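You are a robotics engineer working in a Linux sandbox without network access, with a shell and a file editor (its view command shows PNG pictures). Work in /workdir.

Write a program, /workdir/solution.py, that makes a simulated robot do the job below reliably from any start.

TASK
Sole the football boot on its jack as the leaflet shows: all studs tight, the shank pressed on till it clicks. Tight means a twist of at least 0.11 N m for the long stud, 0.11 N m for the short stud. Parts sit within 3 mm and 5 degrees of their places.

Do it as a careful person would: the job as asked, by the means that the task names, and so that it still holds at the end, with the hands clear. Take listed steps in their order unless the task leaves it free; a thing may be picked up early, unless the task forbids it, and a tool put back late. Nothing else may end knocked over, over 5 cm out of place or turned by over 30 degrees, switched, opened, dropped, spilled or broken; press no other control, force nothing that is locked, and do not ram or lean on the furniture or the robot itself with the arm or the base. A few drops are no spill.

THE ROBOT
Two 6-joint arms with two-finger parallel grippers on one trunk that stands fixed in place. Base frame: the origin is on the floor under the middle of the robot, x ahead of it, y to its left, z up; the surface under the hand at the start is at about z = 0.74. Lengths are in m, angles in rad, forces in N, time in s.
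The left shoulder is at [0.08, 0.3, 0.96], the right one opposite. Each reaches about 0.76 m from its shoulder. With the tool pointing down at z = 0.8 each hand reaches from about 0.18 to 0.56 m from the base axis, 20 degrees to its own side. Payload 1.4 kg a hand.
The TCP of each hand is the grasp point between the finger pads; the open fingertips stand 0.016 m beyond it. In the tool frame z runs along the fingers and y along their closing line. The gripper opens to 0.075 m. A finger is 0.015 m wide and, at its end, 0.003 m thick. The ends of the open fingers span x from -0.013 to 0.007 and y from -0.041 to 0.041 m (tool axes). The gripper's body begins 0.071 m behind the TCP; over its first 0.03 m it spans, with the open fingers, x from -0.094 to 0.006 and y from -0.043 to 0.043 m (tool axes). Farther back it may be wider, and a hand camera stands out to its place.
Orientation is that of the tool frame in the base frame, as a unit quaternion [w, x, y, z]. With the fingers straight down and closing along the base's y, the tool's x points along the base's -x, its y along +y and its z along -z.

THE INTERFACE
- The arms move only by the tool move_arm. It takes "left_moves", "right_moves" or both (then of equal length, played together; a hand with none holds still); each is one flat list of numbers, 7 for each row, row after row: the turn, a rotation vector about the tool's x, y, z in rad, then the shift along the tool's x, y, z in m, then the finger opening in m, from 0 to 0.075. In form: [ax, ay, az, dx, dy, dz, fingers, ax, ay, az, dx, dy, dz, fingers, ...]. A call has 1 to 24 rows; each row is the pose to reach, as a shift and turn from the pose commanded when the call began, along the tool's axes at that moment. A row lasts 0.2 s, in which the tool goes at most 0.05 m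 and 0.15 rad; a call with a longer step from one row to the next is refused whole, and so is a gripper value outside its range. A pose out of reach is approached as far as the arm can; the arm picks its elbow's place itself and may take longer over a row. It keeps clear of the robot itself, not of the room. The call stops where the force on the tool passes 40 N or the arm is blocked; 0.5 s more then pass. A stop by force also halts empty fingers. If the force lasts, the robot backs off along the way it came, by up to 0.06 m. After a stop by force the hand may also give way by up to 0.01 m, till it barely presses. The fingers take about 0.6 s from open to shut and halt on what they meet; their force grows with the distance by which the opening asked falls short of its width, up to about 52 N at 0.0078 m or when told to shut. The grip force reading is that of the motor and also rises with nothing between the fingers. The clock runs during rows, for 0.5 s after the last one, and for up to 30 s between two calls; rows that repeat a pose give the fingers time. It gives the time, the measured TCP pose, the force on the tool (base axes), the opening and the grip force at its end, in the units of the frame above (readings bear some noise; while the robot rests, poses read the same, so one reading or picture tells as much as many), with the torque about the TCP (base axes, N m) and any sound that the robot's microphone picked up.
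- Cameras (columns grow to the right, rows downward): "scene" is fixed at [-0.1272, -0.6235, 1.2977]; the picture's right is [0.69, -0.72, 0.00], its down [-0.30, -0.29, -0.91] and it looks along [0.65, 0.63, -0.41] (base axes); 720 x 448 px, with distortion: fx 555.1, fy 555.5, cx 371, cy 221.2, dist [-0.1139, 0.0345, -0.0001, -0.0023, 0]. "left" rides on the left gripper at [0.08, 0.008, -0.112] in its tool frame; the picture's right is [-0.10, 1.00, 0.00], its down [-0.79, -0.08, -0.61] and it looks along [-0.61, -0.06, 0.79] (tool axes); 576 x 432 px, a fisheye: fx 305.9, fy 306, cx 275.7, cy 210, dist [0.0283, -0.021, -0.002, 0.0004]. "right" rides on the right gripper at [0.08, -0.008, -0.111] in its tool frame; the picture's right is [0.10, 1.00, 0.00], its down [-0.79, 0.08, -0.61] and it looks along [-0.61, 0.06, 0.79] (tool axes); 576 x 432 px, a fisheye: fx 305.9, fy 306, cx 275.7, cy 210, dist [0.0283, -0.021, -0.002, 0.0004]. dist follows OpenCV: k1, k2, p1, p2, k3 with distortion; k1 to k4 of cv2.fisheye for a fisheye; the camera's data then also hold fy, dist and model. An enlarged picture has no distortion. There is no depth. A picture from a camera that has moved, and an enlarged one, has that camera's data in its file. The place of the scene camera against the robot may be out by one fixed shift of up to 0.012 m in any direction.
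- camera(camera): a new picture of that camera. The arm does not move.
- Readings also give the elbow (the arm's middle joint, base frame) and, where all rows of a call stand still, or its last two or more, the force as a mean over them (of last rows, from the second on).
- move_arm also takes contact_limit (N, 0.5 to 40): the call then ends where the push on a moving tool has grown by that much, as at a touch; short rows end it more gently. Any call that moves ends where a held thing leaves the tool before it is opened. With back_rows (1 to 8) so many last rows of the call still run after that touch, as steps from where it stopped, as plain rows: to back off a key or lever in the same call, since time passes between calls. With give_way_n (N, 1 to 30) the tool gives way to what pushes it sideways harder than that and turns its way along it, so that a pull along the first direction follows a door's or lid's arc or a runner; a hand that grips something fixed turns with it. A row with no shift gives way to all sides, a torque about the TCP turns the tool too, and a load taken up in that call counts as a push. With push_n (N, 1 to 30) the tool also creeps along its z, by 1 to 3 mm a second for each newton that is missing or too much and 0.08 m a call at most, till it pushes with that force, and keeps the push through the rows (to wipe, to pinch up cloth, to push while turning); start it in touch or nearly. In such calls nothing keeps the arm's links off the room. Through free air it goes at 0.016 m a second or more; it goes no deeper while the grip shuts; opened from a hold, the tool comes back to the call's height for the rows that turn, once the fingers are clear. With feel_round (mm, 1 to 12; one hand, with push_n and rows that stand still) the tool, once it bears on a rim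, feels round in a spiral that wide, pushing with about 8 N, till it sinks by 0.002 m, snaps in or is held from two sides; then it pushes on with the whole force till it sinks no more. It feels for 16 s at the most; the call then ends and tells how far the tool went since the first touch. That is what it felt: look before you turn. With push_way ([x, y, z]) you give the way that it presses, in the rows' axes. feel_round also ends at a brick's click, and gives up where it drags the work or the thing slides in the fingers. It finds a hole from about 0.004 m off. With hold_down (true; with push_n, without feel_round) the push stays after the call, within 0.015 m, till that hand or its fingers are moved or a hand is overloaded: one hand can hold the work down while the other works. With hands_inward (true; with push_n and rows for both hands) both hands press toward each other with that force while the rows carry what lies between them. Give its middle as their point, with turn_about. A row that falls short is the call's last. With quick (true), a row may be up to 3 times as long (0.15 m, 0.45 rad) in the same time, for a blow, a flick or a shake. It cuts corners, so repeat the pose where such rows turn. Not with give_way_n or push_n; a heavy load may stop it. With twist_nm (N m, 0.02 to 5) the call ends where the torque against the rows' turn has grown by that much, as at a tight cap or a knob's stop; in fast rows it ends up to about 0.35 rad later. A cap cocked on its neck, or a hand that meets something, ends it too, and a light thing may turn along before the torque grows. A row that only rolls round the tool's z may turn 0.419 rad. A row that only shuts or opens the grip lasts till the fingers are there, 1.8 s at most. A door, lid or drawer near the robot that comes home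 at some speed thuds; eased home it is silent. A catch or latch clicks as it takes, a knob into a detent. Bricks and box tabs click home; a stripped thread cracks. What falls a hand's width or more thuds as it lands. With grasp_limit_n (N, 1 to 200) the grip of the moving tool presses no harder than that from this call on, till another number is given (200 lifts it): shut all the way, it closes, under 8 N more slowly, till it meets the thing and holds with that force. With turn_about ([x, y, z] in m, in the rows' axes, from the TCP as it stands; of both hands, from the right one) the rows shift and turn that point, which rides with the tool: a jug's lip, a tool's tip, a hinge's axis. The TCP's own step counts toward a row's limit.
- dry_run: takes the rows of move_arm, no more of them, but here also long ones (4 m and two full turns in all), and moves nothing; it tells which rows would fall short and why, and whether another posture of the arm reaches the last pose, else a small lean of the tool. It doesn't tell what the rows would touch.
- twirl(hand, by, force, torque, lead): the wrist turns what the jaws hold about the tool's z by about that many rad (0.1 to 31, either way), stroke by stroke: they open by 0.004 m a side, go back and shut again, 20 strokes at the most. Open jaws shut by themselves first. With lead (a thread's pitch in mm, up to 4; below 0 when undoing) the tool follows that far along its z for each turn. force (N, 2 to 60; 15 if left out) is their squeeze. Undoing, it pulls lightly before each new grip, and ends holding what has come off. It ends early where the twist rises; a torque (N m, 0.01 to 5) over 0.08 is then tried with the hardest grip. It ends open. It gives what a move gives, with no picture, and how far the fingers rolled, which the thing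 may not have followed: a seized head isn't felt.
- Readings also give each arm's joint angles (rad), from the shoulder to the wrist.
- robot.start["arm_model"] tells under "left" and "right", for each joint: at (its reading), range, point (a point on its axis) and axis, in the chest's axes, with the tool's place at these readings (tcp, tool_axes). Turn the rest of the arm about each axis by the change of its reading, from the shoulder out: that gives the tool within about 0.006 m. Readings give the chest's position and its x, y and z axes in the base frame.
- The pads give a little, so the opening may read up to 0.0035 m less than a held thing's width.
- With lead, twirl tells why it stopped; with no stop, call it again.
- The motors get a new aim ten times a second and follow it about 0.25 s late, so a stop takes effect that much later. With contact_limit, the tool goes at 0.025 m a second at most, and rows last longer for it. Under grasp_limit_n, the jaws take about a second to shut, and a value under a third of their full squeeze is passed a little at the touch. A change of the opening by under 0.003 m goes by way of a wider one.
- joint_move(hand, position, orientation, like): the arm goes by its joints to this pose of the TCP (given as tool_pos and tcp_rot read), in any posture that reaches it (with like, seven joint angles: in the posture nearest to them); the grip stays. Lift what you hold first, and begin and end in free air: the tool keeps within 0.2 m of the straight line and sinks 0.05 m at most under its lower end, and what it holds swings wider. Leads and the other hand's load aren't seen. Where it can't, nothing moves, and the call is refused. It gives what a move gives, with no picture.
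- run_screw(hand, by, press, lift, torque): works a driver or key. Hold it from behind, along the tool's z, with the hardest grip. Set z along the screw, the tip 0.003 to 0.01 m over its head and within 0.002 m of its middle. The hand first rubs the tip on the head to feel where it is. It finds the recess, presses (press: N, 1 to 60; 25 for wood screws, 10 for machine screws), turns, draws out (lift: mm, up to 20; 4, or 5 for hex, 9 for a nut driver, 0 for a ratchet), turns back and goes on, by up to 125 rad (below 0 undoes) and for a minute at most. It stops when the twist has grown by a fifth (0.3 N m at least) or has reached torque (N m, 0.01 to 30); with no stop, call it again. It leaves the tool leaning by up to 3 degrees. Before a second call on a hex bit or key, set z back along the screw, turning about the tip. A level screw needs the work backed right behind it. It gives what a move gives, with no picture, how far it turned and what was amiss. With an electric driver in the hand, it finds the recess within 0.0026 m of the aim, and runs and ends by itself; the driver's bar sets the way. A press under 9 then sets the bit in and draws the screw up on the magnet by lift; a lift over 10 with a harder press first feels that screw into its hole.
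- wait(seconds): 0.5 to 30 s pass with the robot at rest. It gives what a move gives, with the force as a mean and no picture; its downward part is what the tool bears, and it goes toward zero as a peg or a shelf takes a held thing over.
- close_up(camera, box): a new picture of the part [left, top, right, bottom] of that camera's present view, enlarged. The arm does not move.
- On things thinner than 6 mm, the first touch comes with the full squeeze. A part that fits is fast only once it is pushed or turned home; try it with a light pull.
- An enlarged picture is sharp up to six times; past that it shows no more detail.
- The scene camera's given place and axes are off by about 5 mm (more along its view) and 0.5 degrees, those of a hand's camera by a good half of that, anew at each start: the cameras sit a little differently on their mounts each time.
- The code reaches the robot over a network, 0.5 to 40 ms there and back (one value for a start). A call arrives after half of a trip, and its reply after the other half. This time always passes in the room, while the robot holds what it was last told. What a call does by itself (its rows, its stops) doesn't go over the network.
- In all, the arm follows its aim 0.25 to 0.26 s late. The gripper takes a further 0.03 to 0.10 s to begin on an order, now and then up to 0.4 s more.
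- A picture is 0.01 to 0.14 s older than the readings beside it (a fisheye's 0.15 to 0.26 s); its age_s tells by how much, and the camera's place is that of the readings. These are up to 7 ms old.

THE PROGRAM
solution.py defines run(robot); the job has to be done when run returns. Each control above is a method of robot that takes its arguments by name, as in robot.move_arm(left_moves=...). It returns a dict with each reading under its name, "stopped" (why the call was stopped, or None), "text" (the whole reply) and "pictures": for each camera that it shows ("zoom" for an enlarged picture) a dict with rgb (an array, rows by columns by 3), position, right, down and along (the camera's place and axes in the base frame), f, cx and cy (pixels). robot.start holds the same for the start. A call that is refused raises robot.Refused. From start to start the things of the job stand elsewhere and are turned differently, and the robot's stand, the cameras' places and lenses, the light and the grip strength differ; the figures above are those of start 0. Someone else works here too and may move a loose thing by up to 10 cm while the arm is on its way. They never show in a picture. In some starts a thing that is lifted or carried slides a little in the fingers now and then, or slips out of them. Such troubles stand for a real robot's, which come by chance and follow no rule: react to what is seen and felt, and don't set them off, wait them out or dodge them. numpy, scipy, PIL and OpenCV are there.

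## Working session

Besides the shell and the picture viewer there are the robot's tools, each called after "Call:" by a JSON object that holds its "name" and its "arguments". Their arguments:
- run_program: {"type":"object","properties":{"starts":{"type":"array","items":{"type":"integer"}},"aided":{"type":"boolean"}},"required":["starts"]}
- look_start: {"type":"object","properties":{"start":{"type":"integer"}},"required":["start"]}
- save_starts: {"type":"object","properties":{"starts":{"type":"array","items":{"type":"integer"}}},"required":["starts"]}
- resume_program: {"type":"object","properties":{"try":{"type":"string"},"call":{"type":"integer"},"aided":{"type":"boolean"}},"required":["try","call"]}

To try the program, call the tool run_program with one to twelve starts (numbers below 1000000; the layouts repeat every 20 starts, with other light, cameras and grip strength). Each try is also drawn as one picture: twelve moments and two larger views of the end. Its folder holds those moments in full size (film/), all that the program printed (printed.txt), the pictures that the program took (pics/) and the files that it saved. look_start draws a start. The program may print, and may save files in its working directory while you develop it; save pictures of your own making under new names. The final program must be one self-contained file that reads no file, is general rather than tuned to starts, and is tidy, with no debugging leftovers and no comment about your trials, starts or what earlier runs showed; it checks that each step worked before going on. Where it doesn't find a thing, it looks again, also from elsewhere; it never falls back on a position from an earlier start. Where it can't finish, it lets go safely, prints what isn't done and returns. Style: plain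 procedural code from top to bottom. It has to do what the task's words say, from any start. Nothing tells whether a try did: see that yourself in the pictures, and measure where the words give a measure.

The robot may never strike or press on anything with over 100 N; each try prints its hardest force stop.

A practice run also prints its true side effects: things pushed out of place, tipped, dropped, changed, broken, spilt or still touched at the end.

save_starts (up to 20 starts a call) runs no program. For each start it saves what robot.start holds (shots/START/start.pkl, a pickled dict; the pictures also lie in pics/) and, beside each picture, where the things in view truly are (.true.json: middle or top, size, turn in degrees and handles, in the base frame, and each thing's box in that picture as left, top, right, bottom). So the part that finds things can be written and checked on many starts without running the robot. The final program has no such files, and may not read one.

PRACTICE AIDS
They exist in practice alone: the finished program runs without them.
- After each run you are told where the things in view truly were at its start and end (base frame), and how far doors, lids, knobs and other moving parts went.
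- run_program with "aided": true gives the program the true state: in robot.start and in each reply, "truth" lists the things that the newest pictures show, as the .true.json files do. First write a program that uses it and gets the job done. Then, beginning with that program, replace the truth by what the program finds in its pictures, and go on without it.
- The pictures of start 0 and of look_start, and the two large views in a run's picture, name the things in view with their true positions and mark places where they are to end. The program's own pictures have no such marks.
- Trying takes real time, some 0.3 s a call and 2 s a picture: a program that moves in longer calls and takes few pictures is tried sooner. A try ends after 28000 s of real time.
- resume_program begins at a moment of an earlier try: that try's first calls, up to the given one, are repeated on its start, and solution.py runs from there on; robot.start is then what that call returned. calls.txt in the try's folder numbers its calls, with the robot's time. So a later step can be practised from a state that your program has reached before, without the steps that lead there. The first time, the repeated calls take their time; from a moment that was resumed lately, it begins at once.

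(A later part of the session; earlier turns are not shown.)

```bash
cd /workdir; cat src/c_boot.py src/d_plate.py src/e_holder.py src/g_shank.py src/h_way.py
```

```text
# ---------------------------------------------------------------- the boot and its plate
# Both share one frame: x from heel to toe, z up, the origin amid the plate's upper face.

SOCKETS = np.array([[-97.9, 23.35, 0], [-97.9, -16.4, 0], [33.75, 30.05, 0], [33.75, -24.9, 0],
                    [89.55, 21.0, 0], [89.55, -26.8, 0]]) * 1e-3
SOCKET_PROFILE = np.array([[5.7, -5.7], [5.7, -1.9], [5.3, -0.9], [4.3, -0.5]]) * 1e-3
UP = np.array([0, 0, 1.0])


def socket_outline(eye):
    return np.vstack([part for c in SOCKETS for part in
                      (silhouette(c, SOCKET_PROFILE, eye, YELLOW, -1), arc(c - 0.0006 * UP, 0.00275, eye - c, 170, LIGHT, 1, 18))])


def placed(X, Y):
    """Level pose that brings the points X near the points Y."""
    turn = np.angle(np.vdot((X - X.mean(0)) @ [1, 1j, 0], (Y - Y.mean(0)) @ [1, 1j, 0]), deg=True)
    return shift(*Y.mean(0)) @ spin(turn) @ shift(*-X.mean(0))


def find_sockets(picture, level):
    """Pose of the bare boot from its brass sockets, or None."""
    brass = picture["layers"][YELLOW] > np.maximum(12, 0.24 * picture["rgb"][..., 0])
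    _, _, stats, centres = cv2.connectedComponentsWithStats(brass.astype(np.uint8))
    size = 0.0114 * picture["f"] / np.linalg.norm(on_level(picture, centres, level) - picture["T"][:3, 3], axis=1)
    extent = stats[:, 2:4].max(1) / size
    centres = centres[(extent > 0.5) & (extent < 1.8) & (stats[:, 4] > 0.12 * size ** 2) & (size > 6)][:30]
    for z in level + np.array([0, -0.012, 0.012, -0.024, 0.024]):
        points = on_level(picture, centres, z)
        which, blob = match_pattern(points, SOCKETS, 0.009)
        if len(which) >= 5:
            W = fit_points(picture, placed(SOCKETS[which], points[blob]), SOCKETS[which] - 0.0025 * UP, centres[blob])
            W, share, _ = fit([picture], W, socket_outline, (3, 2, 2), hide=hand_mask)
            if share > 0.4:
                return W
    return None


PLATE_EDGE = np.array([
    (-139.6, 2.8), (-135.8, -11.0), (-125.7, -20.8), (-112.8, -25.6), (-99.4, -27.7), (-86.0, -28.0),
    (-72.5, -26.8), (-59.3, -24.5), (-46.2, -21.6), (-33.0, -19.5), (-20.0, -20.0), (-7.4, -23.5),
    (4.5, -28.9), (16.4, -35.0), (29.1, -40.1), (42.6, -42.6), (56.1, -43.8), (69.4, -45.0),
    (83.1, -44.4), (96.5, -42.5), (109.7, -39.8), (122.6, -35.0), (133.3, -26.8), (138.9, -15.6),
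    (139.0, -4.4), (135.1, 6.2), (128.3, 15.8), (118.9, 23.6), (107.8, 30.1), (96.0, 35.4),
    (83.7, 40.0), (71.4, 43.4), (58.6, 45.0), (45.1, 46.2), (32.2, 46.8), (19.2, 45.4),
    (6.2, 42.7), (-7.0, 39.9), (-20.4, 37.9), (-33.8, 36.1), (-47.3, 35.2), (-60.8, 35.1),
    (-74.2, 35.2), (-87.5, 35.3), (-100.7, 34.6), (-113.9, 32.3), (-126.6, 27.2), (-136.3, 16.9)]) * 1e-3
STRIPES = np.array([(54.67, -36.8, 38.6), (61.65, -37.5, 38.0), (68.63, -38.1, 37.3),
                    (111.48, -32.3, 21.0), (118.45, -29.7, 16.3)]) * 1e-3       # x, and y of both ends
PEGS = np.array([[-51.0, 8.75, 0], [-9.0, 8.75, 0]]) * 1e-3


def ring(corners, n):
    """Points and outward directions along a smooth closed curve through these corners."""
    k = np.arange(len(corners) + 1)
    curve = CubicSpline(k, np.c_[corners, 0 * k[1:]][k % len(corners)], bc_type="periodic")
    at = np.arange(n) * len(corners) / n
    return curve(at), unit(np.cross(curve(at, 1), UP))


def slab(X, out, thickness, rounding, eye, layer, sign):
    """Outline of a flat thing: its upper edge, or the lower one where the side faces the eye."""
    tangent = np.cross(UP, out)
    normal = unit(np.cross(tangent, eye - X))
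    normal *= np.sign((normal * out).sum(1))[:, None]
    depth = np.where(((eye - X) * out).sum(1) > 0, thickness - rounding, rounding)
    return outline(X - np.outer(depth, UP) + rounding * (normal - out), tangent, normal, layer, sign)


def unhidden(O, eye, studs):
    """The part of an outline that is not behind the studs that stand at these places."""
    for c in studs:
        X, sight = O[:, :3] - c, eye - O[:, :3]
        part = -(X * sight)[:, :2].sum(1) / (sight[:, :2] ** 2).sum(1)
        nearest = X + part[:, None] * sight
        O = O[(part < 0.03) | (np.linalg.norm(nearest[:, :2], axis=1) > 0.0105) | (nearest[:, 2] > 0.021)]
    return O


PLATE_RING = ring(PLATE_EDGE, 160)
STRIPE_EDGES = np.vstack([part for x, low, high in STRIPES for s, end in ((-1, low), (1, high)) for part in (
    segment((x + s * 0.00118, low + 0.002, 1e-4), (x + s * 0.00118, high - 0.002, 1e-4), 10, (s, 0, 0), LIGHT, 1),
    segment((x - 0.0003, end, 1e-4), (x + 0.0003, end, 1e-4), 2, (0, s, 0), LIGHT, 1))])


def plate_rim(eye):
    return unhidden(slab(*PLATE_RING, 0.0058, 0.001, eye, YELLOW, -1), eye, np.delete(SOCKETS, S["empty"], 0))


def plate_outline(eye):
    holes = [arc(c - 0.0003 * UP, 0.0067, eye - c, 75, YELLOW, 1) for c in SOCKETS[S["empty"]]]
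    return np.vstack([plate_rim(eye), unhidden(np.vstack([STRIPE_EDGES] + holes), eye, np.delete(SOCKETS, S["empty"], 0))])


def sole_outline(eye):
    """The plate on the boot, where the far sides of its holes show as well."""
    holes = [arc(c - 0.0005 * UP, 0.00666, c - eye, 85, LIGHT, 1) for c in SOCKETS[S["empty"]]]
    return np.vstack([plate_outline(eye)] + holes)


def bore_outline(eye):
    """A socket that looks through the plate, about its own middle."""
    return np.vstack([arc(-0.00063 * UP, 0.00277, eye, 100, LIGHT, 1, 16), arc(-0.0008 * UP, 0.0053, -eye, 80, RED, -1, 16)])


def is_yellow(rgb):
    r, g, b = np.moveaxis(rgb.astype(float), -1, 0)
    return (np.minimum(r, g) - b > 0.4 * r + 4) & (g > 0.72 * r)


def find_plate(picture, level):
    """Pose of the plate near this height, or None."""
    return locate(picture, is_yellow, PLATE_RING[0], plate_outline, level, 0.004)


# ---------------------------------------------------------------- the stud holder
# Its frame lies amid the upper face, x along the long side.

def rounded(length, breadth, radius, n):
    """Points and outward directions round a rectangle with rounded corners."""
    X, out = [], []
    for k in range(4):
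        turn = spin(90 * k)[:3, :3]
        a, b = np.array([length, breadth] if k % 2 == 0 else [breadth, length]) / 2 - radius
        side = np.linspace(-b, b, int(n * b / (length + breadth)) + 2)[1:-1]
        arc = np.linspace(0, np.pi / 2, int(2 * n * radius / (length + breadth)) + 2)[1:]
        u = np.vstack([np.tile([1.0, 0, 0], (len(side), 1)), np.c_[np.cos(arc), np.sin(arc), 0 * arc]])
        centres = np.c_[np.full(len(u), a), np.r_[side, np.full(len(arc), b)], np.zeros(len(u))]
        X.append((centres + radius * u) @ turn.T)
        out.append(u @ turn.T)
    return np.vstack(X), np.vstack(out)


HOLDER_RING = rounded(0.15, 0.1, 0.004, 140)
HOLDER_THICK = 0.014
PLACES = np.array([(x, y, 0) for y in (-0.025, 0.025) for x in (-0.05, 0, 0.05)])


def holder_rim(eye):
    return slab(*HOLDER_RING, HOLDER_THICK, 0, eye, WARM, -1)


def stud_foot(c, colour, eye):
    across, sign = unit(np.cross(UP, eye - c)), -1 if colour == "red" else 1
    flanks = [segment(c + 0.0087 * out + 0.003 * UP, c + 0.0087 * out + 0.007 * UP, 5, out, WARM, sign) for out in (across, -across)]
    return np.vstack(flanks + [arc(c, 0.008, eye - c, 45, WARM, sign, 6)])


def holder_outline(eye):
    """The holder with its studs and its empty holes."""
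    parts = [stud_foot(c, S["stock"][i], eye) if i in S["stock"] else arc(c, 0.003, eye - c, 165, LIGHT, 1, 12)
             for i, c in enumerate(PLACES)]
    return unhidden(np.vstack([holder_rim(eye)] + parts), eye, PLACES[list(S["stock"])])


def is_wood(rgb):
    r, g, b = np.moveaxis(rgb.astype(float), -1, 0)
    return (r - b > 0.3 * r + 4) & (g > 0.5 * r) & (g < 0.85 * r)


def find_holder(picture, level):
    return locate(picture, is_wood, HOLDER_RING[0], holder_rim, level, 0.004, 0.7)


def studs_on(picture, H):
    """The colour of the stud at each taken place of the holder, or None if the hand hides a place."""
    patch = np.array(list(product((-0.003, 0, 0.003), (-0.003, 0, 0.003), (0.008, 0.011))))
    hidden, studs = hand_mask(picture).astype(float), {}
    for i, X in enumerate(PLACES):
        uv = pixels(picture, apply(H, X + patch))
        if sample(hidden, uv).mean() > 0.3 or not ((uv > 0) & (uv < hidden.shape[::-1])).all():
            return None
        rgb = np.stack([sample(c, uv) for c in cv2.split(picture["rgb"].astype(np.float32))], 1)
        if np.mean(rgb[:, 1] < 0.45 * rgb[:, 0]) > 0.5:
            studs[i] = "red"
        elif np.mean(rgb[:, 2] > 0.72 * rgb[:, 0]) > 0.4:
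            studs[i] = "silver"
    return studs


# ---------------------------------------------------------------- the shank
# Its frame lies amid the upper face, x along the long side.

SHANK_RING = rounded(0.0692, 0.021, 0.009, 70)
SHANK_THICK = 0.008
SHANK_HOLES = np.array([[-0.021, 0, 0], [0.021, 0, 0]])


def shank_rim(eye):
    return slab(*SHANK_RING, SHANK_THICK, 0.0005, eye, LIGHT, 1)


def shank_outline(eye):
    return np.vstack([shank_rim(eye)] + [arc(c, 0.003, eye - c, 160, LIGHT, 1, 12) for c in SHANK_HOLES])


def is_dark(rgb):
    light = rgb.max(2)
    return light < 0.6 * np.median(light[light > 3])


def find_shank(picture, level):
    return locate(picture, is_dark, SHANK_RING[0], shank_outline, level, 0.002, 0.7)


# ---------------------------------------------------------------- ways, searches and grips

TABLE = 0.74
CAMERA_HULL = np.array([*product((0.05, 0.092), (-0.02, 0.02), (-0.1, -0.13))])
PALM_HULL = np.array([*product((0.006, -0.04), (-0.045, 0.045), [-0.03]),
                      *product((0.006, -0.044, -0.094), (-0.05, 0, 0.05), (-0.071, -0.1)),
                      *product((-0.01, -0.044, -0.08), (-0.035, 0, 0.035), (-0.14, -0.18, -0.22)), *CAMERA_HULL])
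HULL = np.array([*product([0.006], (-0.041, 0, 0.041), [0.016]), *PALM_HULL])


def clearance(hand, T, hull=HULL):
    """How far the hand at this pose stays from the boot and its studs."""
    W = S["boot"].get(hand, S["boot"].get(OTHER[hand]))
    if W is None:
        return 1.0
    X = apply(inv(W) @ T, hull)
    edge, out = (a[::4, :2] for a in PLATE_RING)
    nearest = np.linalg.norm(X[:, None, :2] - edge, axis=2).argmin(1)
    beside = ((X[:, :2] - edge[nearest]) * out[nearest]).sum(1)
    return np.maximum(beside - 0.008, X[:, 2] - 0.019).min()


def off_holder(X):
    """How far these points stay from the stud holder."""
    X = apply(inv(S["holder"]), X)
    return np.maximum((np.abs(X[:, :2]) - [0.075, 0.05]).max(1), X[:, 2]).min()


def below(hand):
    """Where a thing that leaves the hand comes down: on the boot or on the table."""
    T, W = tool(hand), S["boot"][hand]
    over_boot = clearance(hand, shift(z=-1) @ T, np.zeros((1, 3))) < 0
    return np.r_[T[:2, 3], W[2, 3] if over_boot else TABLE]


def ease(hand, T):
    """How well the arm can work at this pose beside the boot; below 0 it cannot."""
    return min(room(hand, T) - 0.2, 20 * (clearance(hand, T) - 0.012))


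def ease_at(hand, T):
    """The same for a grip, which is approached from above."""
    return min(ease(hand, T), ease(hand, shift(z=0.05) @ T))


def way_round(hand, A, T):
    """Poses from A to T, on a short way that keeps the hand well off the boot."""
    def backed(P, distance, height):
        return shift(*unit(P[:2, 0]) * distance, height) @ P

    def length(corners):
        return np.linalg.norm(np.diff([P[:3, 3] for P in corners], axis=0), axis=1).sum()

    middle = nudge(A, gap(A, T) / 2)
    steps = list(product((0, 0.07, 0.14, 0.21), (0, 0.04, 0.1)))
    routes = [[A, T]] + [[A, shift(-back, 0, up) @ middle, T] for back, up in steps[1:]]
    routes += [[A] + [backed(A, *a)] * any(a) + [backed(T, *b)] * any(b) + [T] for a, b in product(steps, steps)]
    need = min(0.02, clearance(hand, A), clearance(hand, T)) - 0.006
    best = (np.inf, None)
    for corners in sorted(routes, key=length):
        if length(corners) > best[0]:
            break
        way = [P for a, b in zip(corners, corners[1:]) for P in line(a, b)]
        clear = np.array([clearance(hand, P) for P in way])
        cost = length(corners) + 3 * np.maximum(0.028 - clear, 0).sum()
        if clear.min() >= need and cost < best[0] and all(room(hand, P) > 0.1 for P in corners[1:-1]):
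            best = (cost, way)
    if best[1] is None:
        raise Failed(f"the {hand} hand finds no way round the boot")
    return best[1]


def travel(hand, T, opening=None, rise=0.0):
    """Rises, then goes to T; where it is stopped, it tries again from higher up. False if it does not get there."""
    if not rise and np.abs(gap(S["aim"][hand], T)).max() < 1e-4:
        return True
    for attempt in range(3):
        while rise > 0.004 and room(hand, shift(z=rise) @ S["aim"][hand]) < 0.05:
            rise /= 2
        A = shift(z=rise) @ S["aim"][hand]
        first = line(S["aim"][hand], A, 0.02) if rise else []
        if play(hand, first + way_round(hand, A, T) + [T] * 3, opening) or np.linalg.norm(gap(tool(hand), T)[:3]) < 0.025:
            return True
        rise = 0.05
    return False


def park(hand, rise=0.0):
    travel(hand, tool_at((0.36, 0.33 * SIDE[hand], 0.97), 0, 25), rise=rise)


def search(hand, find, point):
    """What find(picture) gives: looks at the point first, then round about it and from other sides."""
    around = sorted(product((0, -0.1, 0.1), (0, 0.13, -0.13)), key=np.linalg.norm)
    for turn, (x, y) in [(0, around[0]), (-25, around[0]), (25, around[0])] + [(0, step) for step in around[1:]]:
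        spot = np.asarray(point) + [x, y, 0]
        for elevation, distance in ((55, 0.28), (45, 0.27), (36, 0.28), (30, 0.33)):
            T = viewing(spot, bearing(hand, spot) + turn, elevation, distance)
            if ease(hand, T) > 0:
                travel(hand, T, OPEN)
                found = find(look(hand))
                if found is not None:
                    return found
                break
    return None


def follow(hand, W, model, rough=None, least=0.6, slack=FREE):
    """Pose in a new picture of a thing that was at W, or None if it is there no more."""
    W, share = track(look(hand), W, model, slack=slack, rough=rough)
    return W if share > least else None


def take(hand, W, renew, grip, opening, widths, within, hover=0.0):
    """Grips the thing at W and lifts it; grip is the tool's pose in its frame, renew(W) its pose in a new picture.

    Where the fingers have little room, they line up at the height hover and go straight down from there.
    Returns the thing's pose in the tool's axes, or None with the hand open above the place.
    """
    seen = [W]

    def target():
        seen.append(renew(seen[-1]))
        return None if seen[-1] is None else shift(z=hover) @ seen[-1] @ grip

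    travel(hand, shift(z=0.04) @ W @ grip, opening)
    if steer(hand, target, within, above=0.012 - 0.7 * hover) is not None:
        if hover:
            lift(hand, gap(tool(hand), seen[-1] @ grip)[2] - 0.001, 0.002, rest=2)
            print("  down", np.round(gap(tool(hand), seen[-1] @ grip) * 1000, 1))  # DEV
        G = inv(tool(hand)) @ seen[-1]
        fingers(hand, 0)
        if widths[0] < width(hand) < widths[1]:
            if target() is not None:
                print("  on closing", fmt(inv(G) @ inv(tool(hand)) @ seen[-1]), width(hand))  # DEV
                G = inv(tool(hand)) @ seen[-1]
            lift(hand, 0.045)
            return G
        fingers(hand, opening)
    lift(hand, 0.04, 0.02)
    return None
```

```bash
cd /workdir; cat src/i_plate.py src/k_shank.py src/m_run.py src/z_dev.py; cat dev/t21.py dev/t22.py
```

```text
# ---------------------------------------------------------------- step 2: the plate

PLATE_GRIP = corner_at((-0.033, 0.008, -0.004), 4.6, 48)


def see_boot(hand, point):
    """Finds the bare boot; the hand stays where it looked from."""
    for turn, elevation, distance in ((0, 32, 0.28), (-15, 38, 0.28), (15, 30, 0.32), (0, 45, 0.3), (0, 28, 0.38)):
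        travel(hand, viewing(point, -43 * SIDE[hand] + turn, elevation, distance), OPEN)
        W = find_sockets(look(hand), point[2])
        if W is not None:
            W, share = track(zoom(hand, W[:3, 3], 0.13), W, socket_outline, 3)
            if share > 0.5:
                S["boot"][hand] = W
                return
    raise Failed("the boot is not found")


def take_plate(point):
    """The left hand picks the plate up by its waist."""
    for attempt in range(4):
        W = search("left", lambda picture: find_plate(picture, point[2]), point)
        if W is None:
            point = np.array([0.48, 0.28, TABLE + 0.013])
            W = search("left", lambda picture: find_plate(picture, point[2]), point)
        if W is None:
            raise Failed("the plate is not found")
        point = W[:3, 3]
        renew = lambda W: follow("left", W, plate_outline, plate_rim)
        G = take("left", W, renew, PLATE_GRIP, OPEN, (0.05, 0.064), (0.002, 0.0012))
        if G is not None:
            return G
    raise Failed("the plate cannot be gripped")


def plate_on_boot(W):
    """The plate's pose, expected near W, as the right camera sees it."""
    picture = zoom("right", S["boot"]["right"][:3, 3], 0.15)
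    W, share = track(picture, W, plate_outline, rough=plate_rim)
    print(" plate on boot", fmt(inv(S["boot"]["right"]) @ W), round(share, 2))  # DEV
    return W if share > 0.6 else find_plate(look("right"), W[2, 3])


def seated(W):
    D = inv(S["boot"]["right"]) @ W
    return np.abs(apply(D, SOCKETS) - SOCKETS).max(0) @ [0.2, 0.2, 1] < 0.0032


def lay_plate(G):
    """The left hand lays the held plate over the sockets, guided by the right camera. True once it lies home."""
    boot = S["boot"]["right"]
    link = [boot @ inv(S["boot"]["left"])]      # from the left hand's readings to the right hand's

    def over_boot(height):
        W = plate_on_boot(link[-1] @ tool("left") @ G)
        if W is None:
            return None
        link.append(W @ inv(tool("left") @ G))
        return inv(link[-1]) @ boot @ shift(z=height) @ inv(G)

    over = corrected("left", S["boot"]["left"] @ shift(z=0.04) @ inv(G))
    lift("left", over[2, 3] + 0.01 - S["aim"]["left"][2, 3], 0.03)
    go("left", over, step=0.025, rest=3)
    for attempt in range(6):
        if steer("left", lambda: over_boot(0.009), (0.0009, 0.002)) is not None:
            lift("left", -0.013, 0.003, rest=2)
            if over_boot(0) is not None and seated(link[-1] @ tool("left") @ G):
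                break
    else:
        raise Failed("the plate does not go over the sockets")
    fingers("left", OPEN)
    lift("left", 0.04, rest=1)
    W = plate_on_boot(boot)
    return W is not None and seated(W)


def fit_plate():
    point = np.array([0.53, 0.38, TABLE + 0.019])
    for attempt in range(4):
        try:
            G = take_plate(point)
            checkpoint("plateheld")  # DEV
            if lay_plate(G):
                return
        except Slipped as reason:
            print(reason)
            W = plate_on_boot(S["boot"]["right"])
            if W is not None and seated(W):
                return
        point = below("left") + 0.009 * UP
    raise Failed("the plate does not lie on the sockets")


# ---------------------------------------------------------------- step 5: the shank
# Only the left hand can press it on, holding it by its ends. From any other grip it is first laid within that hand's reach.

SHANK_LEVEL = TABLE + SHANK_THICK
ON_PEGS = shift(*PEGS.mean(0) + SHANK_THICK * UP)
PEG_HEIGHT = 0.0073
BY_ENDS, BY_SIDES = (0.064, 0.073), (0.017, 0.04)       # finger openings that hold it
PRESS_LEAN = 30


def shank_grip(turn, lean):
    return spin(turn) @ corner_at((-0.0015, 0, 0.0018 - SHANK_THICK), 0, lean)


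def grip_score(hand, T):
    """How easy a grip is, up to 1; below 0 the hand cannot make it."""
    aside = abs((heading(T) - bearing(hand, T[:3, 3])) % 360 - 180)
    if aside > 62:
        return -1
    above = shift(z=0.05) @ T
    return min(1, (62 - aside) / 20, (off_holder(apply(T, CAMERA_HULL)) + 0.004) / 0.025,
               *((room(hand, P) - 0.15) / 0.45 for P in (T, above)), *(clearance(hand, P, PALM_HULL) / 0.025 for P in (T, above)))


def shank_grips(hand, W):
    """The grips within reach, the best first: heading in the shank's frame, slant to it, and lean.

    A slanting grip by the sides turns the shank straight.
    """
    W = shift(W[0, 3], W[1, 3], max(W[2, 3], SHANK_LEVEL)) @ spin(heading(W))
    scores = {}
    for turn, slant, lean in [*product((90, -90), [0], (30, 35, 42, 48)), *product((0, 180), range(-40, 41, 10), (30, 35, 42, 48))]:
        worth = 2 if fit_to_press(hand, turn, lean) else 1 - abs(slant) / 100 - abs(turn % 180) / 400 - lean / 300
        scores[turn, slant, lean] = worth * grip_score(hand, W @ shank_grip(turn + slant, lean))
    return sorted((grip for grip in scores if scores[grip] > 0), key=scores.get, reverse=True)


def fit_to_press(hand, turn, lean):
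    return hand == "left" and turn % 180 and lean == PRESS_LEAN


def take_shank(hand):
    """Picks the shank up. Returns the grip's heading and lean, or None if it is not in this hand's reach."""
    for attempt in range(4):
        point = S["shank"]
        W = search(hand, lambda picture: find_shank(picture, point[2]), point)
        grips = [] if W is None else shank_grips(hand, W)
        print(" shank", hand, None if W is None else ypr(W), grips[:4])  # DEV
        if W is not None:
            S["shank"] = W[:3, 3]
        if not grips:
            return None
        turn, slant, lean = grips[attempt // 2 % len(grips)]
        renew = lambda W: follow(hand, W, shank_outline, shank_rim, slack=LEVEL)
        widths, within, hover = (BY_ENDS, (0.001, 0.003), 0.011) if turn % 180 else (BY_SIDES, (0.0025, 0.0015), 0)
        if take(hand, W, renew, shank_grip(turn + slant, lean), OPEN, widths, within, hover) is not None:
            return turn % 180, lean
    return None


def pass_shank(hand, G):
    """Lays the held shank on a free spot where the left hand can take it by its ends."""
    def score(W):
        by_ends = max(grip_score("left", W @ shank_grip(turn, PRESS_LEAN)) for turn in (90, -90))
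        return min(grip_score(hand, W @ inv(G)), by_ends, off_holder(W[None, :3, 3]) / 0.05 - 1)

    W = max((shift(0.38, y, SHANK_LEVEL) @ spin(yaw) for y in (0.12, 0.18, 0.06) for yaw in range(0, 360, 15)), key=score)
    print(" spot", ypr(W), score(W))  # DEV
    travel(hand, shift(z=0.04) @ W @ inv(G), rise=0.03)
    go(hand, corrected(hand, shift(z=0.018) @ W @ inv(G)), step=0.01, rest=0)
    touch_down(hand, 0.05)
    fingers(hand, min(width(hand) + 0.025, OPEN))
    lift(hand, 0.05, 0.015)
    S["shank"] = W[:3, 3]


def sole_close_up():
    picture = zoom("left", (S["boot"]["left"] @ ON_PEGS)[:3, 3] + 0.01 * UP, 0.085)
    W, share = track(picture, S["boot"]["left"], sole_outline, 12, NEAR, rough=plate_rim)
    if share > 0.55:
        S["boot"]["left"] = W
    else:
        see_sole("left")
    return picture


def pegs_showing(picture):
    """Whether both pegs show their yellow tips where the holes of the seated shank lie, with its dark body between."""
    patch = np.array([*product(*[np.linspace(-0.0015, 0.0015, 5)] * 2, [PEG_HEIGHT])])
    shares = []
    for X in (PEGS[0], PEGS[1], PEGS.mean(0), PEGS[0] - [0.008, 0, 0], PEGS[1] + [0.008, 0, 0]):
        uv = pixels(picture, apply(S["boot"]["left"], X + patch))
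        shares.append(is_yellow(np.stack([sample(c, uv) for c in cv2.split(picture["rgb"].astype(np.float32))], 1)).mean())
    print("  pegs", shares)  # DEV
    return min(shares[:2]) > 0.4 and max(shares[2:]) < 0.2


def latched():
    """Whether the shank has clicked, and has not been heard to pop off since."""
    return S["sounds"][-1:] == ["snap"]


def press_down(steps):
    for step in range(steps):
        if not lift("left", -0.006, 0.002) or latched():
            break
    print("  pressed", step, latched())  # DEV


def press_again(grip):
    """Presses the shank that lies loose on its pegs with the fingertips."""
    fingers("left", 0.016)
    for attempt in range(3):
        if steer("left", lambda: see_sole("left") @ ON_PEGS @ shift(z=0.012) @ grip, (0.002, 0.002)) is not None:
            lined_up = S["aim"]["left"]
            press_down(8 + 2 * attempt)
            go("left", shift(z=0.02) @ lined_up, step=0.01)
        if latched():
            break
    fingers("left", OPEN)


def press_shank(G):
    """Lines the held shank up over the pegs and presses it on. True once it has clicked and lies free of the hand."""
    seen = []

    def held():
        return nudge(G, np.median(seen[-3:], axis=0)) if seen else G

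    def hover():
        picture = sole_close_up()
        expected, slack = picture["tool"] @ held(), (0.004, 0.004, 0.004, 0.05, 0.03, 0.05)
        X, share, _ = fit([picture], expected, shank_outline, (3, 2, 2), slack, hand_mask)
        if share < 0.9:
            X, share = max((X, share), track(picture, expected, shank_outline, 8, slack, rough=shank_rim), key=lambda f: f[1])
        print("  shank", ypr(inv(S["boot"]["left"] @ ON_PEGS) @ X), round(share, 2), "in hand", fmt(inv(G) @ inv(picture["tool"]) @ X))  # DEV
        if share > 0.7:
            seen.append(gap(G, inv(picture["tool"]) @ X))
        return S["boot"]["left"] @ ON_PEGS @ shift(z=PEG_HEIGHT + 0.003) @ inv(held())

    travel("left", S["boot"]["left"] @ ON_PEGS @ shift(z=0.04) @ inv(G), rise=0.03)
    see_sole("left")
    S["sounds"] = []
    for attempt in range(4):
        if steer("left", hover, (0.0008, 0.0015), above=0.004) is None:
            continue
        checkpoint("pegs")  # DEV
        lined_up = S["aim"]["left"]
        press_down(8 + 2 * attempt)
        if latched():
            break
        go("left", shift(z=-0.013) @ lined_up, step=0.008)
        if pegs_showing(sole_close_up()):
            break
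        lift("left", 0.02, rest=2)
    else:
        raise Failed("the shank does not go onto its pegs")
    before_release(lined_up)  # DEV
    fingers("left", OPEN)            # while it still presses: easing off first can lever the shank loose
    go("left", shift(z=0.017) @ lined_up, step=0.008, rest=2)
    if not latched():
        press_again(inv(G))
    see_sole("left")
    return latched() and pegs_showing(sole_close_up())


def fit_shank():
    hand = "right"
    for attempt in range(8):
        park(OTHER[hand])
        try:
            grip = take_shank(hand)
            checkpoint("shank" + hand)  # DEV
            if grip is None:
                S["shank"][2], hand = SHANK_LEVEL, OTHER[hand]
            elif not fit_to_press(hand, *grip):
                pass_shank(hand, inv(shank_grip(*grip)))
                hand = "left"
            elif press_shank(inv(shank_grip(*grip))):
                return
            else:
                S["shank"] = (S["boot"]["left"] @ ON_PEGS)[:3, 3]
        except Slipped as reason:
            print(reason)
            S["shank"] = below(hand) + SHANK_THICK * UP
    raise Failed("the shank cannot be picked up")


# ---------------------------------------------------------------- the job

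def prepare():
    """Calibrates the hands' cameras, finds the boot, and notes where to begin looking for the parts."""
    pause()
    for hand in HANDS:
        calibrate(hand)
    for hand in HANDS:
        lift(hand, 0.08, 0.03)
    for hand in HANDS:
        see_boot(hand, np.array([0.54, 0.09, 0.905]))
    checkpoint("seen")  # DEV


def fit_long_studs():
    park("left")
    survey_holder("right")
    for k in (0, 1):
        fit_stud("left", k, "red")


def fit_short_studs():
    for hand, k in (("left", 2), ("right", 3), ("right", 4), ("right", 5)):
        fit_stud(hand, k, "silver")


def clear_hands():
    """Sets down what is still held, and takes both hands away from the work."""
    for hand in HANDS:
        try:
            if S["opening"][hand] == 0 and width(hand) > 0.004 and not held_fast(hand):
                travel(hand, tool_at((0.36, 0.24 * SIDE[hand], TABLE + 0.07), 0, 35), rise=0.04)
                touch_down(hand, tool(hand)[2, 3] - TABLE + 0.01)
            if S["opening"][hand] < LOOSE:
                fingers(hand, min(width(hand) + 0.02, OPEN))
            park(hand, rise=0.04)
        except (Failed, S["robot"].Refused) as reason:
            print(f"The {hand} hand could not be parked: {reason}")


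def run(robot):
    robot = Counting(robot); VERB[0] = 0  # DEV
    begin(robot)
    S["holder"] = shift(0.44, -0.15, TABLE + HOLDER_THICK)
    S["shank"] = np.array([0.57, -0.15, SHANK_LEVEL])
    steps = [("sole plate", fit_plate), ("long studs", fit_long_studs), ("short studs", fit_short_studs), ("shank", fit_shank)]
    steps = [steps[i] for i in STEPS]  # DEV
    try:
        prepare()
        while steps:
            steps[0][1]()
            checkpoint("done" + steps[0][0].replace(" ", ""))  # DEV
            steps.pop(0)
    except (Failed, robot.Refused) as reason:
        print(f"Not done: {', '.join(name for name, _ in steps)} ({reason}).")
    except Exception: import traceback; print(traceback.format_exc())  # DEV
    clear_hands()
    if not steps:
        print("The plate lies on the boot, all studs are tight, and the shank has clicked on.")
    dump()  # DEV


import pickle, time, inspect
np.set_printoptions(suppress=True, linewidth=220)
LOG=[]; T0=time.time(); NCALL=[0]
def extra(r):
    return [l for l in r['text'].split('\n') if not l.startswith(('time_s','left_','right_','chest','left joints','right joints'))]
VERB=[2]
def lag(hand):
    return np.linalg.solve(forward(hand, joints(hand))[1], gap(tool(hand), S['aim'][hand]))
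def trace(h,options=None):
    if not VERB[0] and not extra(S['read']): return
    r=S['read']; e=gap(S['aim'][h],tool(h))
    print(h[0],'t=%.1f'%r['time_s'],'err',np.round(e[:3]*1000,1),'lag',np.round(lag(h)*1000).astype(int),'F',r[h+'_contact_force'],'T',r[h+'_ft_torque'],'w',r[h+'_gripper_width'],r[h+'_finger_force'],*extra(r))
def keep(p):
    LOG.append(dict({k:v for k,v in p.items() if k!='layers'},name=S.get('tag',''),read={k:v for k,v in S['read'].items() if k not in('pictures','text')},aim=dict(S['aim']),boot=dict(S['boot']),empty=list(S['empty']),by=[f.function for f in inspect.stack()[2:6]]))
def dump():
    pickle.dump(dict(LOG=LOG,S={k:v for k,v in S.items() if k not in ('robot','read')}),open('log.pkl','wb'))
    print('real time',round(time.time()-T0))
def fmt(T):
    return str(np.round(T[:3,3]*1000,1))+' '+str(np.round(np.degrees(rotvec(T[:3,:3])),2))
def ypr(T):
    return '%s yaw %.1f tilt %s'%(np.round(T[:3,3]*1000,1),heading(T),np.round(np.degrees(T[:2,2]),1))
class Counting:
    def __init__(s,r,n=0): s.r=r; s.start=r.start; s.Refused=r.Refused; NCALL[0]=n
    def __getattr__(s,k):
        f=getattr(s.r,k)
        def g(**a):
            NCALL[0]+=1
            return f(**a)
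        return g
def checkpoint(name):
    d={k:v for k,v in S.items() if k not in ('robot','read')}
    d['read']={k:v for k,v in S['read'].items() if k!='pictures'}; d['ncall']=NCALL[0]
    pickle.dump(d,open('cp_%s.pkl'%name,'wb')); print('== checkpoint',name,'call',NCALL[0],'t',S['read']['time_s'],'real',round(time.time()-T0))
def restore(robot,run,name):
    import glob
    S.update(pickle.load(open(glob.glob('/workdir/runs/%s*/cp_%s.pkl'%(run,name))[0],'rb'))); S['robot']=Counting(robot,S['ncall'])
def truth(name):
    return [t for t in S['read'].get('truth',[]) if t['name']==name]
STEPS=[0,1,2,3]
def before_release(lined_up): pass
from L import *
import os
items=[]
for d in sorted(glob.glob('/workdir/runs/03[6-9]*')):
    run=os.path.basename(d); LOG=load(run)
    for i,p in enumerate(LOG[:-3]):
        if p['by'][:3]==['zoom','close_look','see_bore'] and LOG[i+1]['by'][:3]==['zoom','close_look','set_in'] and LOG[i+2]['by'][:3]==['zoom','close_look','set_in']:
            h=p['camera']; W=LOG[i+1]['boot'][h]
            tip=apply(inv(W),p['tool'][:3,3]); k=np.linalg.norm(SOCKETS-tip*[1,1,0],axis=1).argmin()
            q=seen_from(upright(W,SOCKETS[k]),dev(p))
            bore,share,_=fit([q], np.eye(4), bore_outline, (4, 3, 2, 1.5), (0.001, 0.001, 1e-5, 1e-5, 1e-5, 1e-5))
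            if share<=.6: bore=np.eye(4)
            pair=[]
            for j in (i+1,i+2):
                P=LOG[j]; c=P['camera']; q=seen_from(upright(LOG[i+3]['boot'][c],SOCKETS[k])@bore,P)
                across=unit(np.cross(UP,q['T'][:3,3]))
                sides,heights=np.arange(-110,111)*1e-4,np.arange(-12,25)*2.5e-4
                uv=pixels(q,sides[:,None]*across+heights[:,None,None]*UP)
                pair.append((across,np.dstack([sample(q['rgb'][...,c].astype(float),uv) for c in range(3)])))
            spare=k==3 and 2 in p['empty']
            items.append((run,i,k,spare,pair))
pickle.dump(items,open('spig.pkl','wb')); print(len(items))
from L import *
items=pickle.load(open('spig.pkl','rb'))
sides,heights=np.arange(-110,111)*1e-4,np.arange(-12,25)*2.5e-4
def det(im,lo,hi,mode):
    sel=(heights>=lo-1e-6)&(heights<=hi+1e-6); im=im[sel]; hs=heights[sel]
    r,g,b=np.moveaxis(im,-1,0)
    w=np.clip((r-b)/(r+8),.1,.65)
    if mode==1: w=w+0.25*np.log(r+10)
    inside, flank = ndi.uniform_filter(w, (6, 41)), ndi.uniform_filter(w, (6, 13))
    score = np.minimum(flank[:, 7:-69], flank[:, 69:-7]) - inside[:, 38:-38]
    row,col=np.unravel_index(score.argmax(),score.shape)
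    return sides[col+38]*1000,hs[row]*1000,score.max()
for run,i,k,spare,pair in items:
    out=[]
    for lo,hi,mode in ((-.002,.004,0),(-.002,.002,0),(-.002,.002,1)):
        D=np.array([det(im,lo,hi,mode) for a,im in pair]); A=np.array([a[:2] for a,im in pair])
        xy=np.linalg.solve(A,D[:,0])
        out.append('%5.1f h %4.1f %4.1f s %.2f %.2f'%(np.linalg.norm(xy),*D[:,1],*D[:,2]))
    print(run[:3],run[9:],'%3d'%i,k,'S' if spare else ' ',' | '.join(out))
```

```bash
cd /workdir/dev; python t22.py | awk -F'|' '{split($1,a," "); print substr($1,1,18), "|", $1, "|", $3}' | cut -c1-18,38-140 | head -120
```

```text
036 52  34 0     0 0.1 h  0.0  0.2 s 0.29 0.29  |    0.2 h  0.2  0.2 s 0.38 0.39
036 52  55 1     0 0.0 h  0.2  0.2 s 0.31 0.34  |    0.1 h  0.2  0.2 s 0.38 0.42
036 52  78 2     0 0.1 h  0.0  0.2 s 0.28 0.29  |    0.1 h  0.0  0.2 s 0.36 0.39
036 52 103 3     0 0.0 h  0.0  0.0 s 0.33 0.19  |    0.1 h  0.2  0.0 s 0.43 0.29
036 52 128 4     0 0.1 h  0.0  0.0 s 0.39 0.27  |    0.0 h  0.0  0.0 s 0.48 0.36
036 63  32 0     0 0.4 h  0.2  0.2 s 0.30 0.24  |    0.4 h  0.2  0.2 s 0.38 0.33
036 63  56 1     0 0.8 h  1.0  0.2 s 0.26 0.33  |    0.9 h  0.0  0.2 s 0.28 0.42
036 63  78 2     1 1.5 h  0.0  0.8 s 0.42 0.33  |    1.4 h  0.2  0.2 s 0.53 0.44
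036 66  32 0     0 0.4 h  0.0  0.0 s 0.38 0.38  |    0.5 h  0.0  0.0 s 0.48 0.48
036 71  27 0     0 0.3 h  0.0  0.2 s 0.20 0.18  |    0.4 h  0.2  0.2 s 0.27 0.26
036 71  48 1     0 0.1 h  0.5  0.2 s 0.24 0.36  |    0.1 h  0.5  0.2 s 0.30 0.46
036 71  73 2     0 0.1 h  0.2  0.8 s 0.30 0.25  |    0.1 h  0.2  0.2 s 0.42 0.36
036 71  95 3     0 0.1 h  0.0  1.5 s 0.32 0.29  |    0.1 h  0.2  0.2 s 0.41 0.39
036 71 117 4     0 0.8 h  0.0  3.5 s 0.37 0.14  |    0.1 h  0.0  0.2 s 0.48 0.24
036 71 140 5     0 0.2 h  0.0  0.5 s 0.35 0.20  |    0.1 h  0.0  0.2 s 0.45 0.35
037 82  33 0     3 3.6 h  1.0  4.0 s 0.21 0.21  |    0.1 h  0.2  0.0 s 0.26 0.31
037 82  39 0     2 2.8 h  1.2  4.0 s 0.21 0.25  |    1.2 h  2.0  0.0 s 0.29 0.31
037 82  63 3 S   6 6.7 h -1.0 -0.8 s 0.00 0.33  |    7.2 h -0.5 -0.8 s 0.04 0.37
037 82  75 1     0 0.2 h  0.0  0.2 s 0.31 0.22  |    0.3 h  0.2  0.2 s 0.39 0.35
037 82  97 2     0 0.0 h  0.0  1.0 s 0.35 0.28  |    0.2 h  0.0  0.2 s 0.48 0.42
037 82 120 3     0 0.2 h  0.0  1.5 s 0.33 0.25  |    0.1 h  0.0  0.2 s 0.46 0.34
037 82 146 4     0 0.2 h  0.2  0.0 s 0.26 0.32  |    0.2 h  0.2  0.0 s 0.34 0.45
037 82 168 5     0 0.2 h  0.2  0.8 s 0.27 0.30  |    0.2 h  0.2  0.2 s 0.36 0.43
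037 84  31 0     0 0.1 h  0.0  1.2 s 0.36 0.38  |    0.4 h  0.2  0.5 s 0.47 0.45
037 84  54 1     0 0.2 h  1.0  1.0 s 0.36 0.39  |    0.2 h  0.5  0.2 s 0.45 0.47
037 84  75 2     1 1.0 h  0.0  1.0 s 0.38 0.34  |    0.9 h  0.2  0.2 s 0.47 0.37
037 84  97 3     0 0.3 h  0.2  1.2 s 0.42 0.31  |    0.2 h  0.2  0.0 s 0.56 0.42
037 84 121 4     0 0.2 h  0.2  0.0 s 0.39 0.46  |    0.2 h  0.2  0.2 s 0.47 0.57
037 84 144 5     0 0.1 h  0.2  0.0 s 0.42 0.36  |    0.1 h  0.2  0.0 s 0.53 0.48
037 87  30 0     0 0.0 h  0.2  0.5 s 0.39 0.30  |    0.2 h  0.2  0.5 s 0.48 0.36
037 87  51 3 S   7 7.2 h -1.5  1.5 s 0.00 0.43  |    6.1 h -1.2  1.2 s 0.05 0.49
037 87  63 1     0 0.1 h  0.2  0.8 s 0.45 0.39  |    0.2 h  0.2  0.5 s 0.53 0.47
037 87  85 2     1 1.5 h  0.2  0.8 s 0.42 0.41  |    1.3 h  0.2  0.5 s 0.53 0.48
037 87  90 2     0 0.7 h -0.2  1.2 s 0.41 0.42  |    0.7 h -0.2  0.8 s 0.51 0.47
037 87 113 3     0 0.3 h  0.2  1.5 s 0.45 0.32  |    0.3 h  0.2  0.2 s 0.54 0.40
037 87 136 4     0 0.3 h  0.2  1.2 s 0.41 0.38  |    0.4 h  0.2  1.5 s 0.50 0.48
037 87 160 5     0 0.3 h  0.2  1.2 s 0.35 0.29  |    0.3 h  0.2  1.2 s 0.42 0.36
037 89  32 0     0 0.6 h  1.5  0.5 s 0.20 0.21  |    0.4 h  2.0  0.5 s 0.27 0.28
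037 89  54 3 S   7 7.5 h  3.8  1.5 s 0.00 0.43  |    6.7 h -0.8  1.2 s 0.06 0.50
037 89  65 1     0 0.3 h  0.2  0.2 s 0.33 0.19  |    0.4 h  0.2  0.2 s 0.40 0.25
037 89  85 2     0 0.1 h  0.0  0.0 s 0.37 0.23  |    0.0 h  0.0 -0.5 s 0.49 0.32
037 89 106 3     0 0.3 h  0.0  1.5 s 0.29 0.24  |    0.2 h  0.0  0.2 s 0.38 0.35
037 89 129 4     0 0.8 h  0.0  3.0 s 0.13 0.13  |    0.1 h  0.0  0.0 s 0.19 0.22
037 89 153 5     0 0.1 h  0.2  0.2 s 0.24 0.21  |    0.1 h  0.2  0.2 s 0.31 0.34
038 52  37 3 S   5 5.9 h  2.8  0.0 s 0.21 0.17  |    7.5 h  0.2  0.2 s 0.15 0.26
038 52  43 3 S   0 0.4 h -0.5  3.3 s 0.25 0.38  |    6.6 h -0.5 -1.0 s 0.33 0.10
038 52  56 0     0 0.8 h -0.2  0.0 s 0.28 0.26  |    1.0 h -0.2  0.0 s 0.37 0.37
038 63  27 3 S   6 6.1 h -1.8  2.0 s 0.00 0.42  |    2.6 h  2.0  2.0 s 0.02 0.52
038 63  39 0     0 0.5 h  0.0  0.2 s 0.35 0.25  |    0.6 h  0.0  0.2 s 0.43 0.34
038 66  31 3 S   5 5.7 h -0.2  1.2 s 0.00 0.41  |    3.7 h  2.0  1.2 s 0.03 0.45
038 66  42 0     2 2.6 h  0.0  1.8 s 0.34 0.15  |    0.1 h  0.0 -1.0 s 0.45 0.24
038 66  48 0     2 2.5 h  0.5  0.2 s 0.30 0.14  |    0.2 h  0.0 -0.8 s 0.40 0.25
038 66  54 0     0 0.5 h  0.2 -0.8 s 0.33 0.15  |    0.5 h  0.2 -0.8 s 0.43 0.26
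038 87  29 3 S   5 5.4 h -1.5  1.5 s 0.00 0.44  |    5.7 h -1.2  1.5 s 0.05 0.52
038 87  40 0     0 0.9 h -0.2  0.8 s 0.39 0.28  |    1.0 h  0.0  0.2 s 0.47 0.34
039 83  32 0     1 1.5 h  0.8  0.2 s 0.38 0.25  |    1.3 h  0.8 -0.2 s 0.48 0.33
039 83  56 1     0 0.6 h  0.2  0.0 s 0.26 0.27  |    0.8 h  0.0  0.0 s 0.32 0.37
039 83  79 2     0 0.3 h  0.0  1.0 s 0.40 0.39  |    0.4 h  0.0  0.2 s 0.52 0.51
039 83 103 3     0 0.1 h  0.8  1.5 s 0.41 0.36  |    0.1 h  0.2  0.2 s 0.53 0.40
039 83 125 4     0 0.2 h  0.8  1.2 s 0.41 0.37  |    0.3 h  0.2  1.2 s 0.51 0.44
039 83 147 5     0 0.1 h  0.0  1.5 s 0.44 0.32  |    0.2 h  0.2  1.2 s 0.59 0.41
039 86  28 0     0 0.7 h  0.5  0.2 s 0.31 0.29  |    0.5 h  0.5  0.2 s 0.39 0.38
039 86  52 1     0 0.1 h  1.2  0.2 s 0.35 0.35  |    0.3 h  2.0  0.2 s 0.43 0.46
039 86  74 2     0 0.2 h  0.2  0.2 s 0.30 0.26  |    0.1 h  0.2  0.0 s 0.41 0.36
039 86  96 3     0 0.2 h  0.0  0.2 s 0.31 0.24  |    0.2 h  0.0  0.0 s 0.39 0.35
039 86 119 4     0 0.7 h  0.0  4.0 s 0.28 0.21  |    0.3 h  0.0 -0.5 s 0.37 0.24
039 86 125 4     0 0.6 h  0.0  4.0 s 0.28 0.21  |    0.7 h  0.0  1.2 s 0.36 0.20
039 86 131 4     0 0.6 h  0.0  4.0 s 0.29 0.22  |    0.4 h  0.0 -0.5 s 0.37 0.21
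039 86 137 4     0 0.6 h  0.0  4.0 s 0.28 0.21  |    0.4 h  0.0  0.2 s 0.36 0.21
039 92  41 0     0 0.2 h  0.0  0.2 s 0.35 0.26  |    0.3 h  0.0  0.2 s 0.43 0.35
039 92  62 1     0 0.2 h  0.2  0.2 s 0.43 0.40  |    0.1 h  0.2  0.2 s 0.51 0.48
039 92  84 2     0 0.2 h  0.0  0.2 s 0.33 0.27  |    0.2 h  0.2  0.2 s 0.39 0.35
039 92 109 3     0 0.2 h  0.2  2.0 s 0.30 0.20  |    0.1 h  0.2  0.2 s 0.38 0.29
039 92 134 4     0 0.1 h  0.0  0.0 s 0.39 0.28  |    0.1 h  0.2  0.0 s 0.51 0.38
039 92 174 5     0 0.1 h  0.0  0.0 s 0.40 0.31  |    0.1 h  0.2  0.0 s 0.50 0.41
039 93  27 0     0 0.7 h  1.5  0.2 s 0.29 0.19  |    0.6 h  2.0 -0.5 s 0.41 0.39
039 93  48 3 S   4 4.8 h -1.0  1.2 s 0.00 0.40  |    5.9 h -1.0  1.0 s 0.03 0.47
039 93  61 1     0 0.3 h  0.2  0.2 s 0.34 0.25  |    0.3 h  0.2  0.2 s 0.42 0.36
039 93  86 2     0 0.3 h  1.5  0.5 s 0.24 0.24  |    0.2 h  2.0  0.2 s 0.22 0.31
039 93 108 3     0 0.2 h  0.0  1.5 s 0.26 0.26  |    0.1 h  0.2  0.5 s 0.35 0.33
039 93 139 4     0 0.3 h  0.2  1.2 s 0.26 0.34  |    0.2 h  0.2  0.2 s 0.37 0.42
039 93 167 5     4 4.9 h  1.5  2.8 s 0.34 0.25  |    5.0 h  2.0  2.0 s 0.43 0.34
039 93 173 5     0 0.3 h  0.2  1.2 s 0.26 0.33  |    0.1 h  0.2  0.2 s 0.35 0.43
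039 94  27 0     0 0.1 h  0.0  1.2 s 0.24 0.20  |    0.2 h  0.2  0.2 s 0.34 0.27
039 94  48 1     0 0.1 h  0.0  0.8 s 0.36 0.24  |    0.2 h  0.0  0.2 s 0.42 0.30
039 94  71 2     1 1.1 h  0.0  1.2 s 0.27 0.32  |    1.0 h  0.2  0.5 s 0.37 0.38
039 94  93 3     0 0.1 h  0.0  0.2 s 0.32 0.31  |    0.1 h  0.0  0.2 s 0.43 0.46
039 94 115 4     0 0.2 h  0.0  0.0 s 0.43 0.36  |    0.1 h  0.0 -0.2 s 0.55 0.50
039 94 138 5     0 0.2 h  0.0  1.0 s 0.36 0.34  |    0.1 h  0.2  0.2 s 0.48 0.44
039 95  28 0     0 0.3 h  0.0  0.2 s 0.32 0.24  |    0.5 h  0.0  0.2 s 0.41 0.35
039 95  53 3 S   5 5.5 h -1.5  0.5 s 0.00 0.40  |    4.7 h -2.0  0.5 s 0.04 0.46
039 95  64 1     0 0.2 h  0.2  0.2 s 0.40 0.34  |    0.3 h  0.2  0.2 s 0.46 0.44
039 95  87 2     0 0.0 h  0.0  0.0 s 0.34 0.25  |    0.1 h  0.0  0.0 s 0.45 0.34
039 95 118 3     0 0.7 h  0.0  1.5 s 0.32 0.21  |    0.7 h  0.0  0.0 s 0.42 0.29
039 95 144 4     0 0.1 h  0.0  0.2 s 0.24 0.28  |    0.1 h  0.0  0.2 s 0.31 0.40
039 95 165 5     0 0.0 h  0.0  0.0 s 0.46 0.38  |    0.0 h  0.2  0.0 s 0.62 0.52
039 96  28 0     0 0.1 h  0.2  0.2 s 0.41 0.43  |    0.1 h  0.2  0.2 s 0.49 0.50
039 96  49 3 S   5 5.1 h  2.0  2.3 s 0.00 0.45  |    5.0 h -2.0  2.0 s 0.05 0.53
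039 96  61 1     0 0.2 h  0.0  0.2 s 0.42 0.42  |    0.3 h  0.2  0.2 s 0.50 0.50
039 96  82 2     0 0.2 h  0.0  0.0 s 0.34 0.33  |    0.3 h  0.0  0.0 s 0.43 0.42
039 96 104 3     0 0.3 h  0.0  1.5 s 0.36 0.42  |    0.5 h  0.0  1.2 s 0.45 0.49
039 96 128 4     0 0.4 h  0.0  1.2 s 0.42 0.40  |    0.3 h  0.0  0.5 s 0.52 0.48
039 96 160 5     0 0.3 h  0.0  1.5 s 0.31 0.37  |    0.5 h  0.2  1.2 s 0.37 0.44
039 99  29 0     0 0.4 h  0.2  0.2 s 0.32 0.26  |    0.4 h  0.2  0.2 s 0.39 0.33
039 99  50 1     0 0.3 h  0.2  0.2 s 0.34 0.26  |    0.2 h  0.2  0.2 s 0.42 0.31
039 99  71 2     0 0.8 h  0.2  0.2 s 0.29 0.24  |    0.6 h  0.2  0.2 s 0.35 0.29
039 99  93 3     0 0.3 h  0.2  0.5 s 0.32 0.25  |    0.2 h  0.2  0.2 s 0.43 0.37
039 99 116 4     0 0.1 h  0.0  0.0 s 0.22 0.18  |    0.2 h  0.2  0.0 s 0.32 0.30
039 99 140 5     0 0.4 h  0.2  0.0 s 0.28 0.28  |    0.4 h  0.2  0.0 s 0.39 0.41
```

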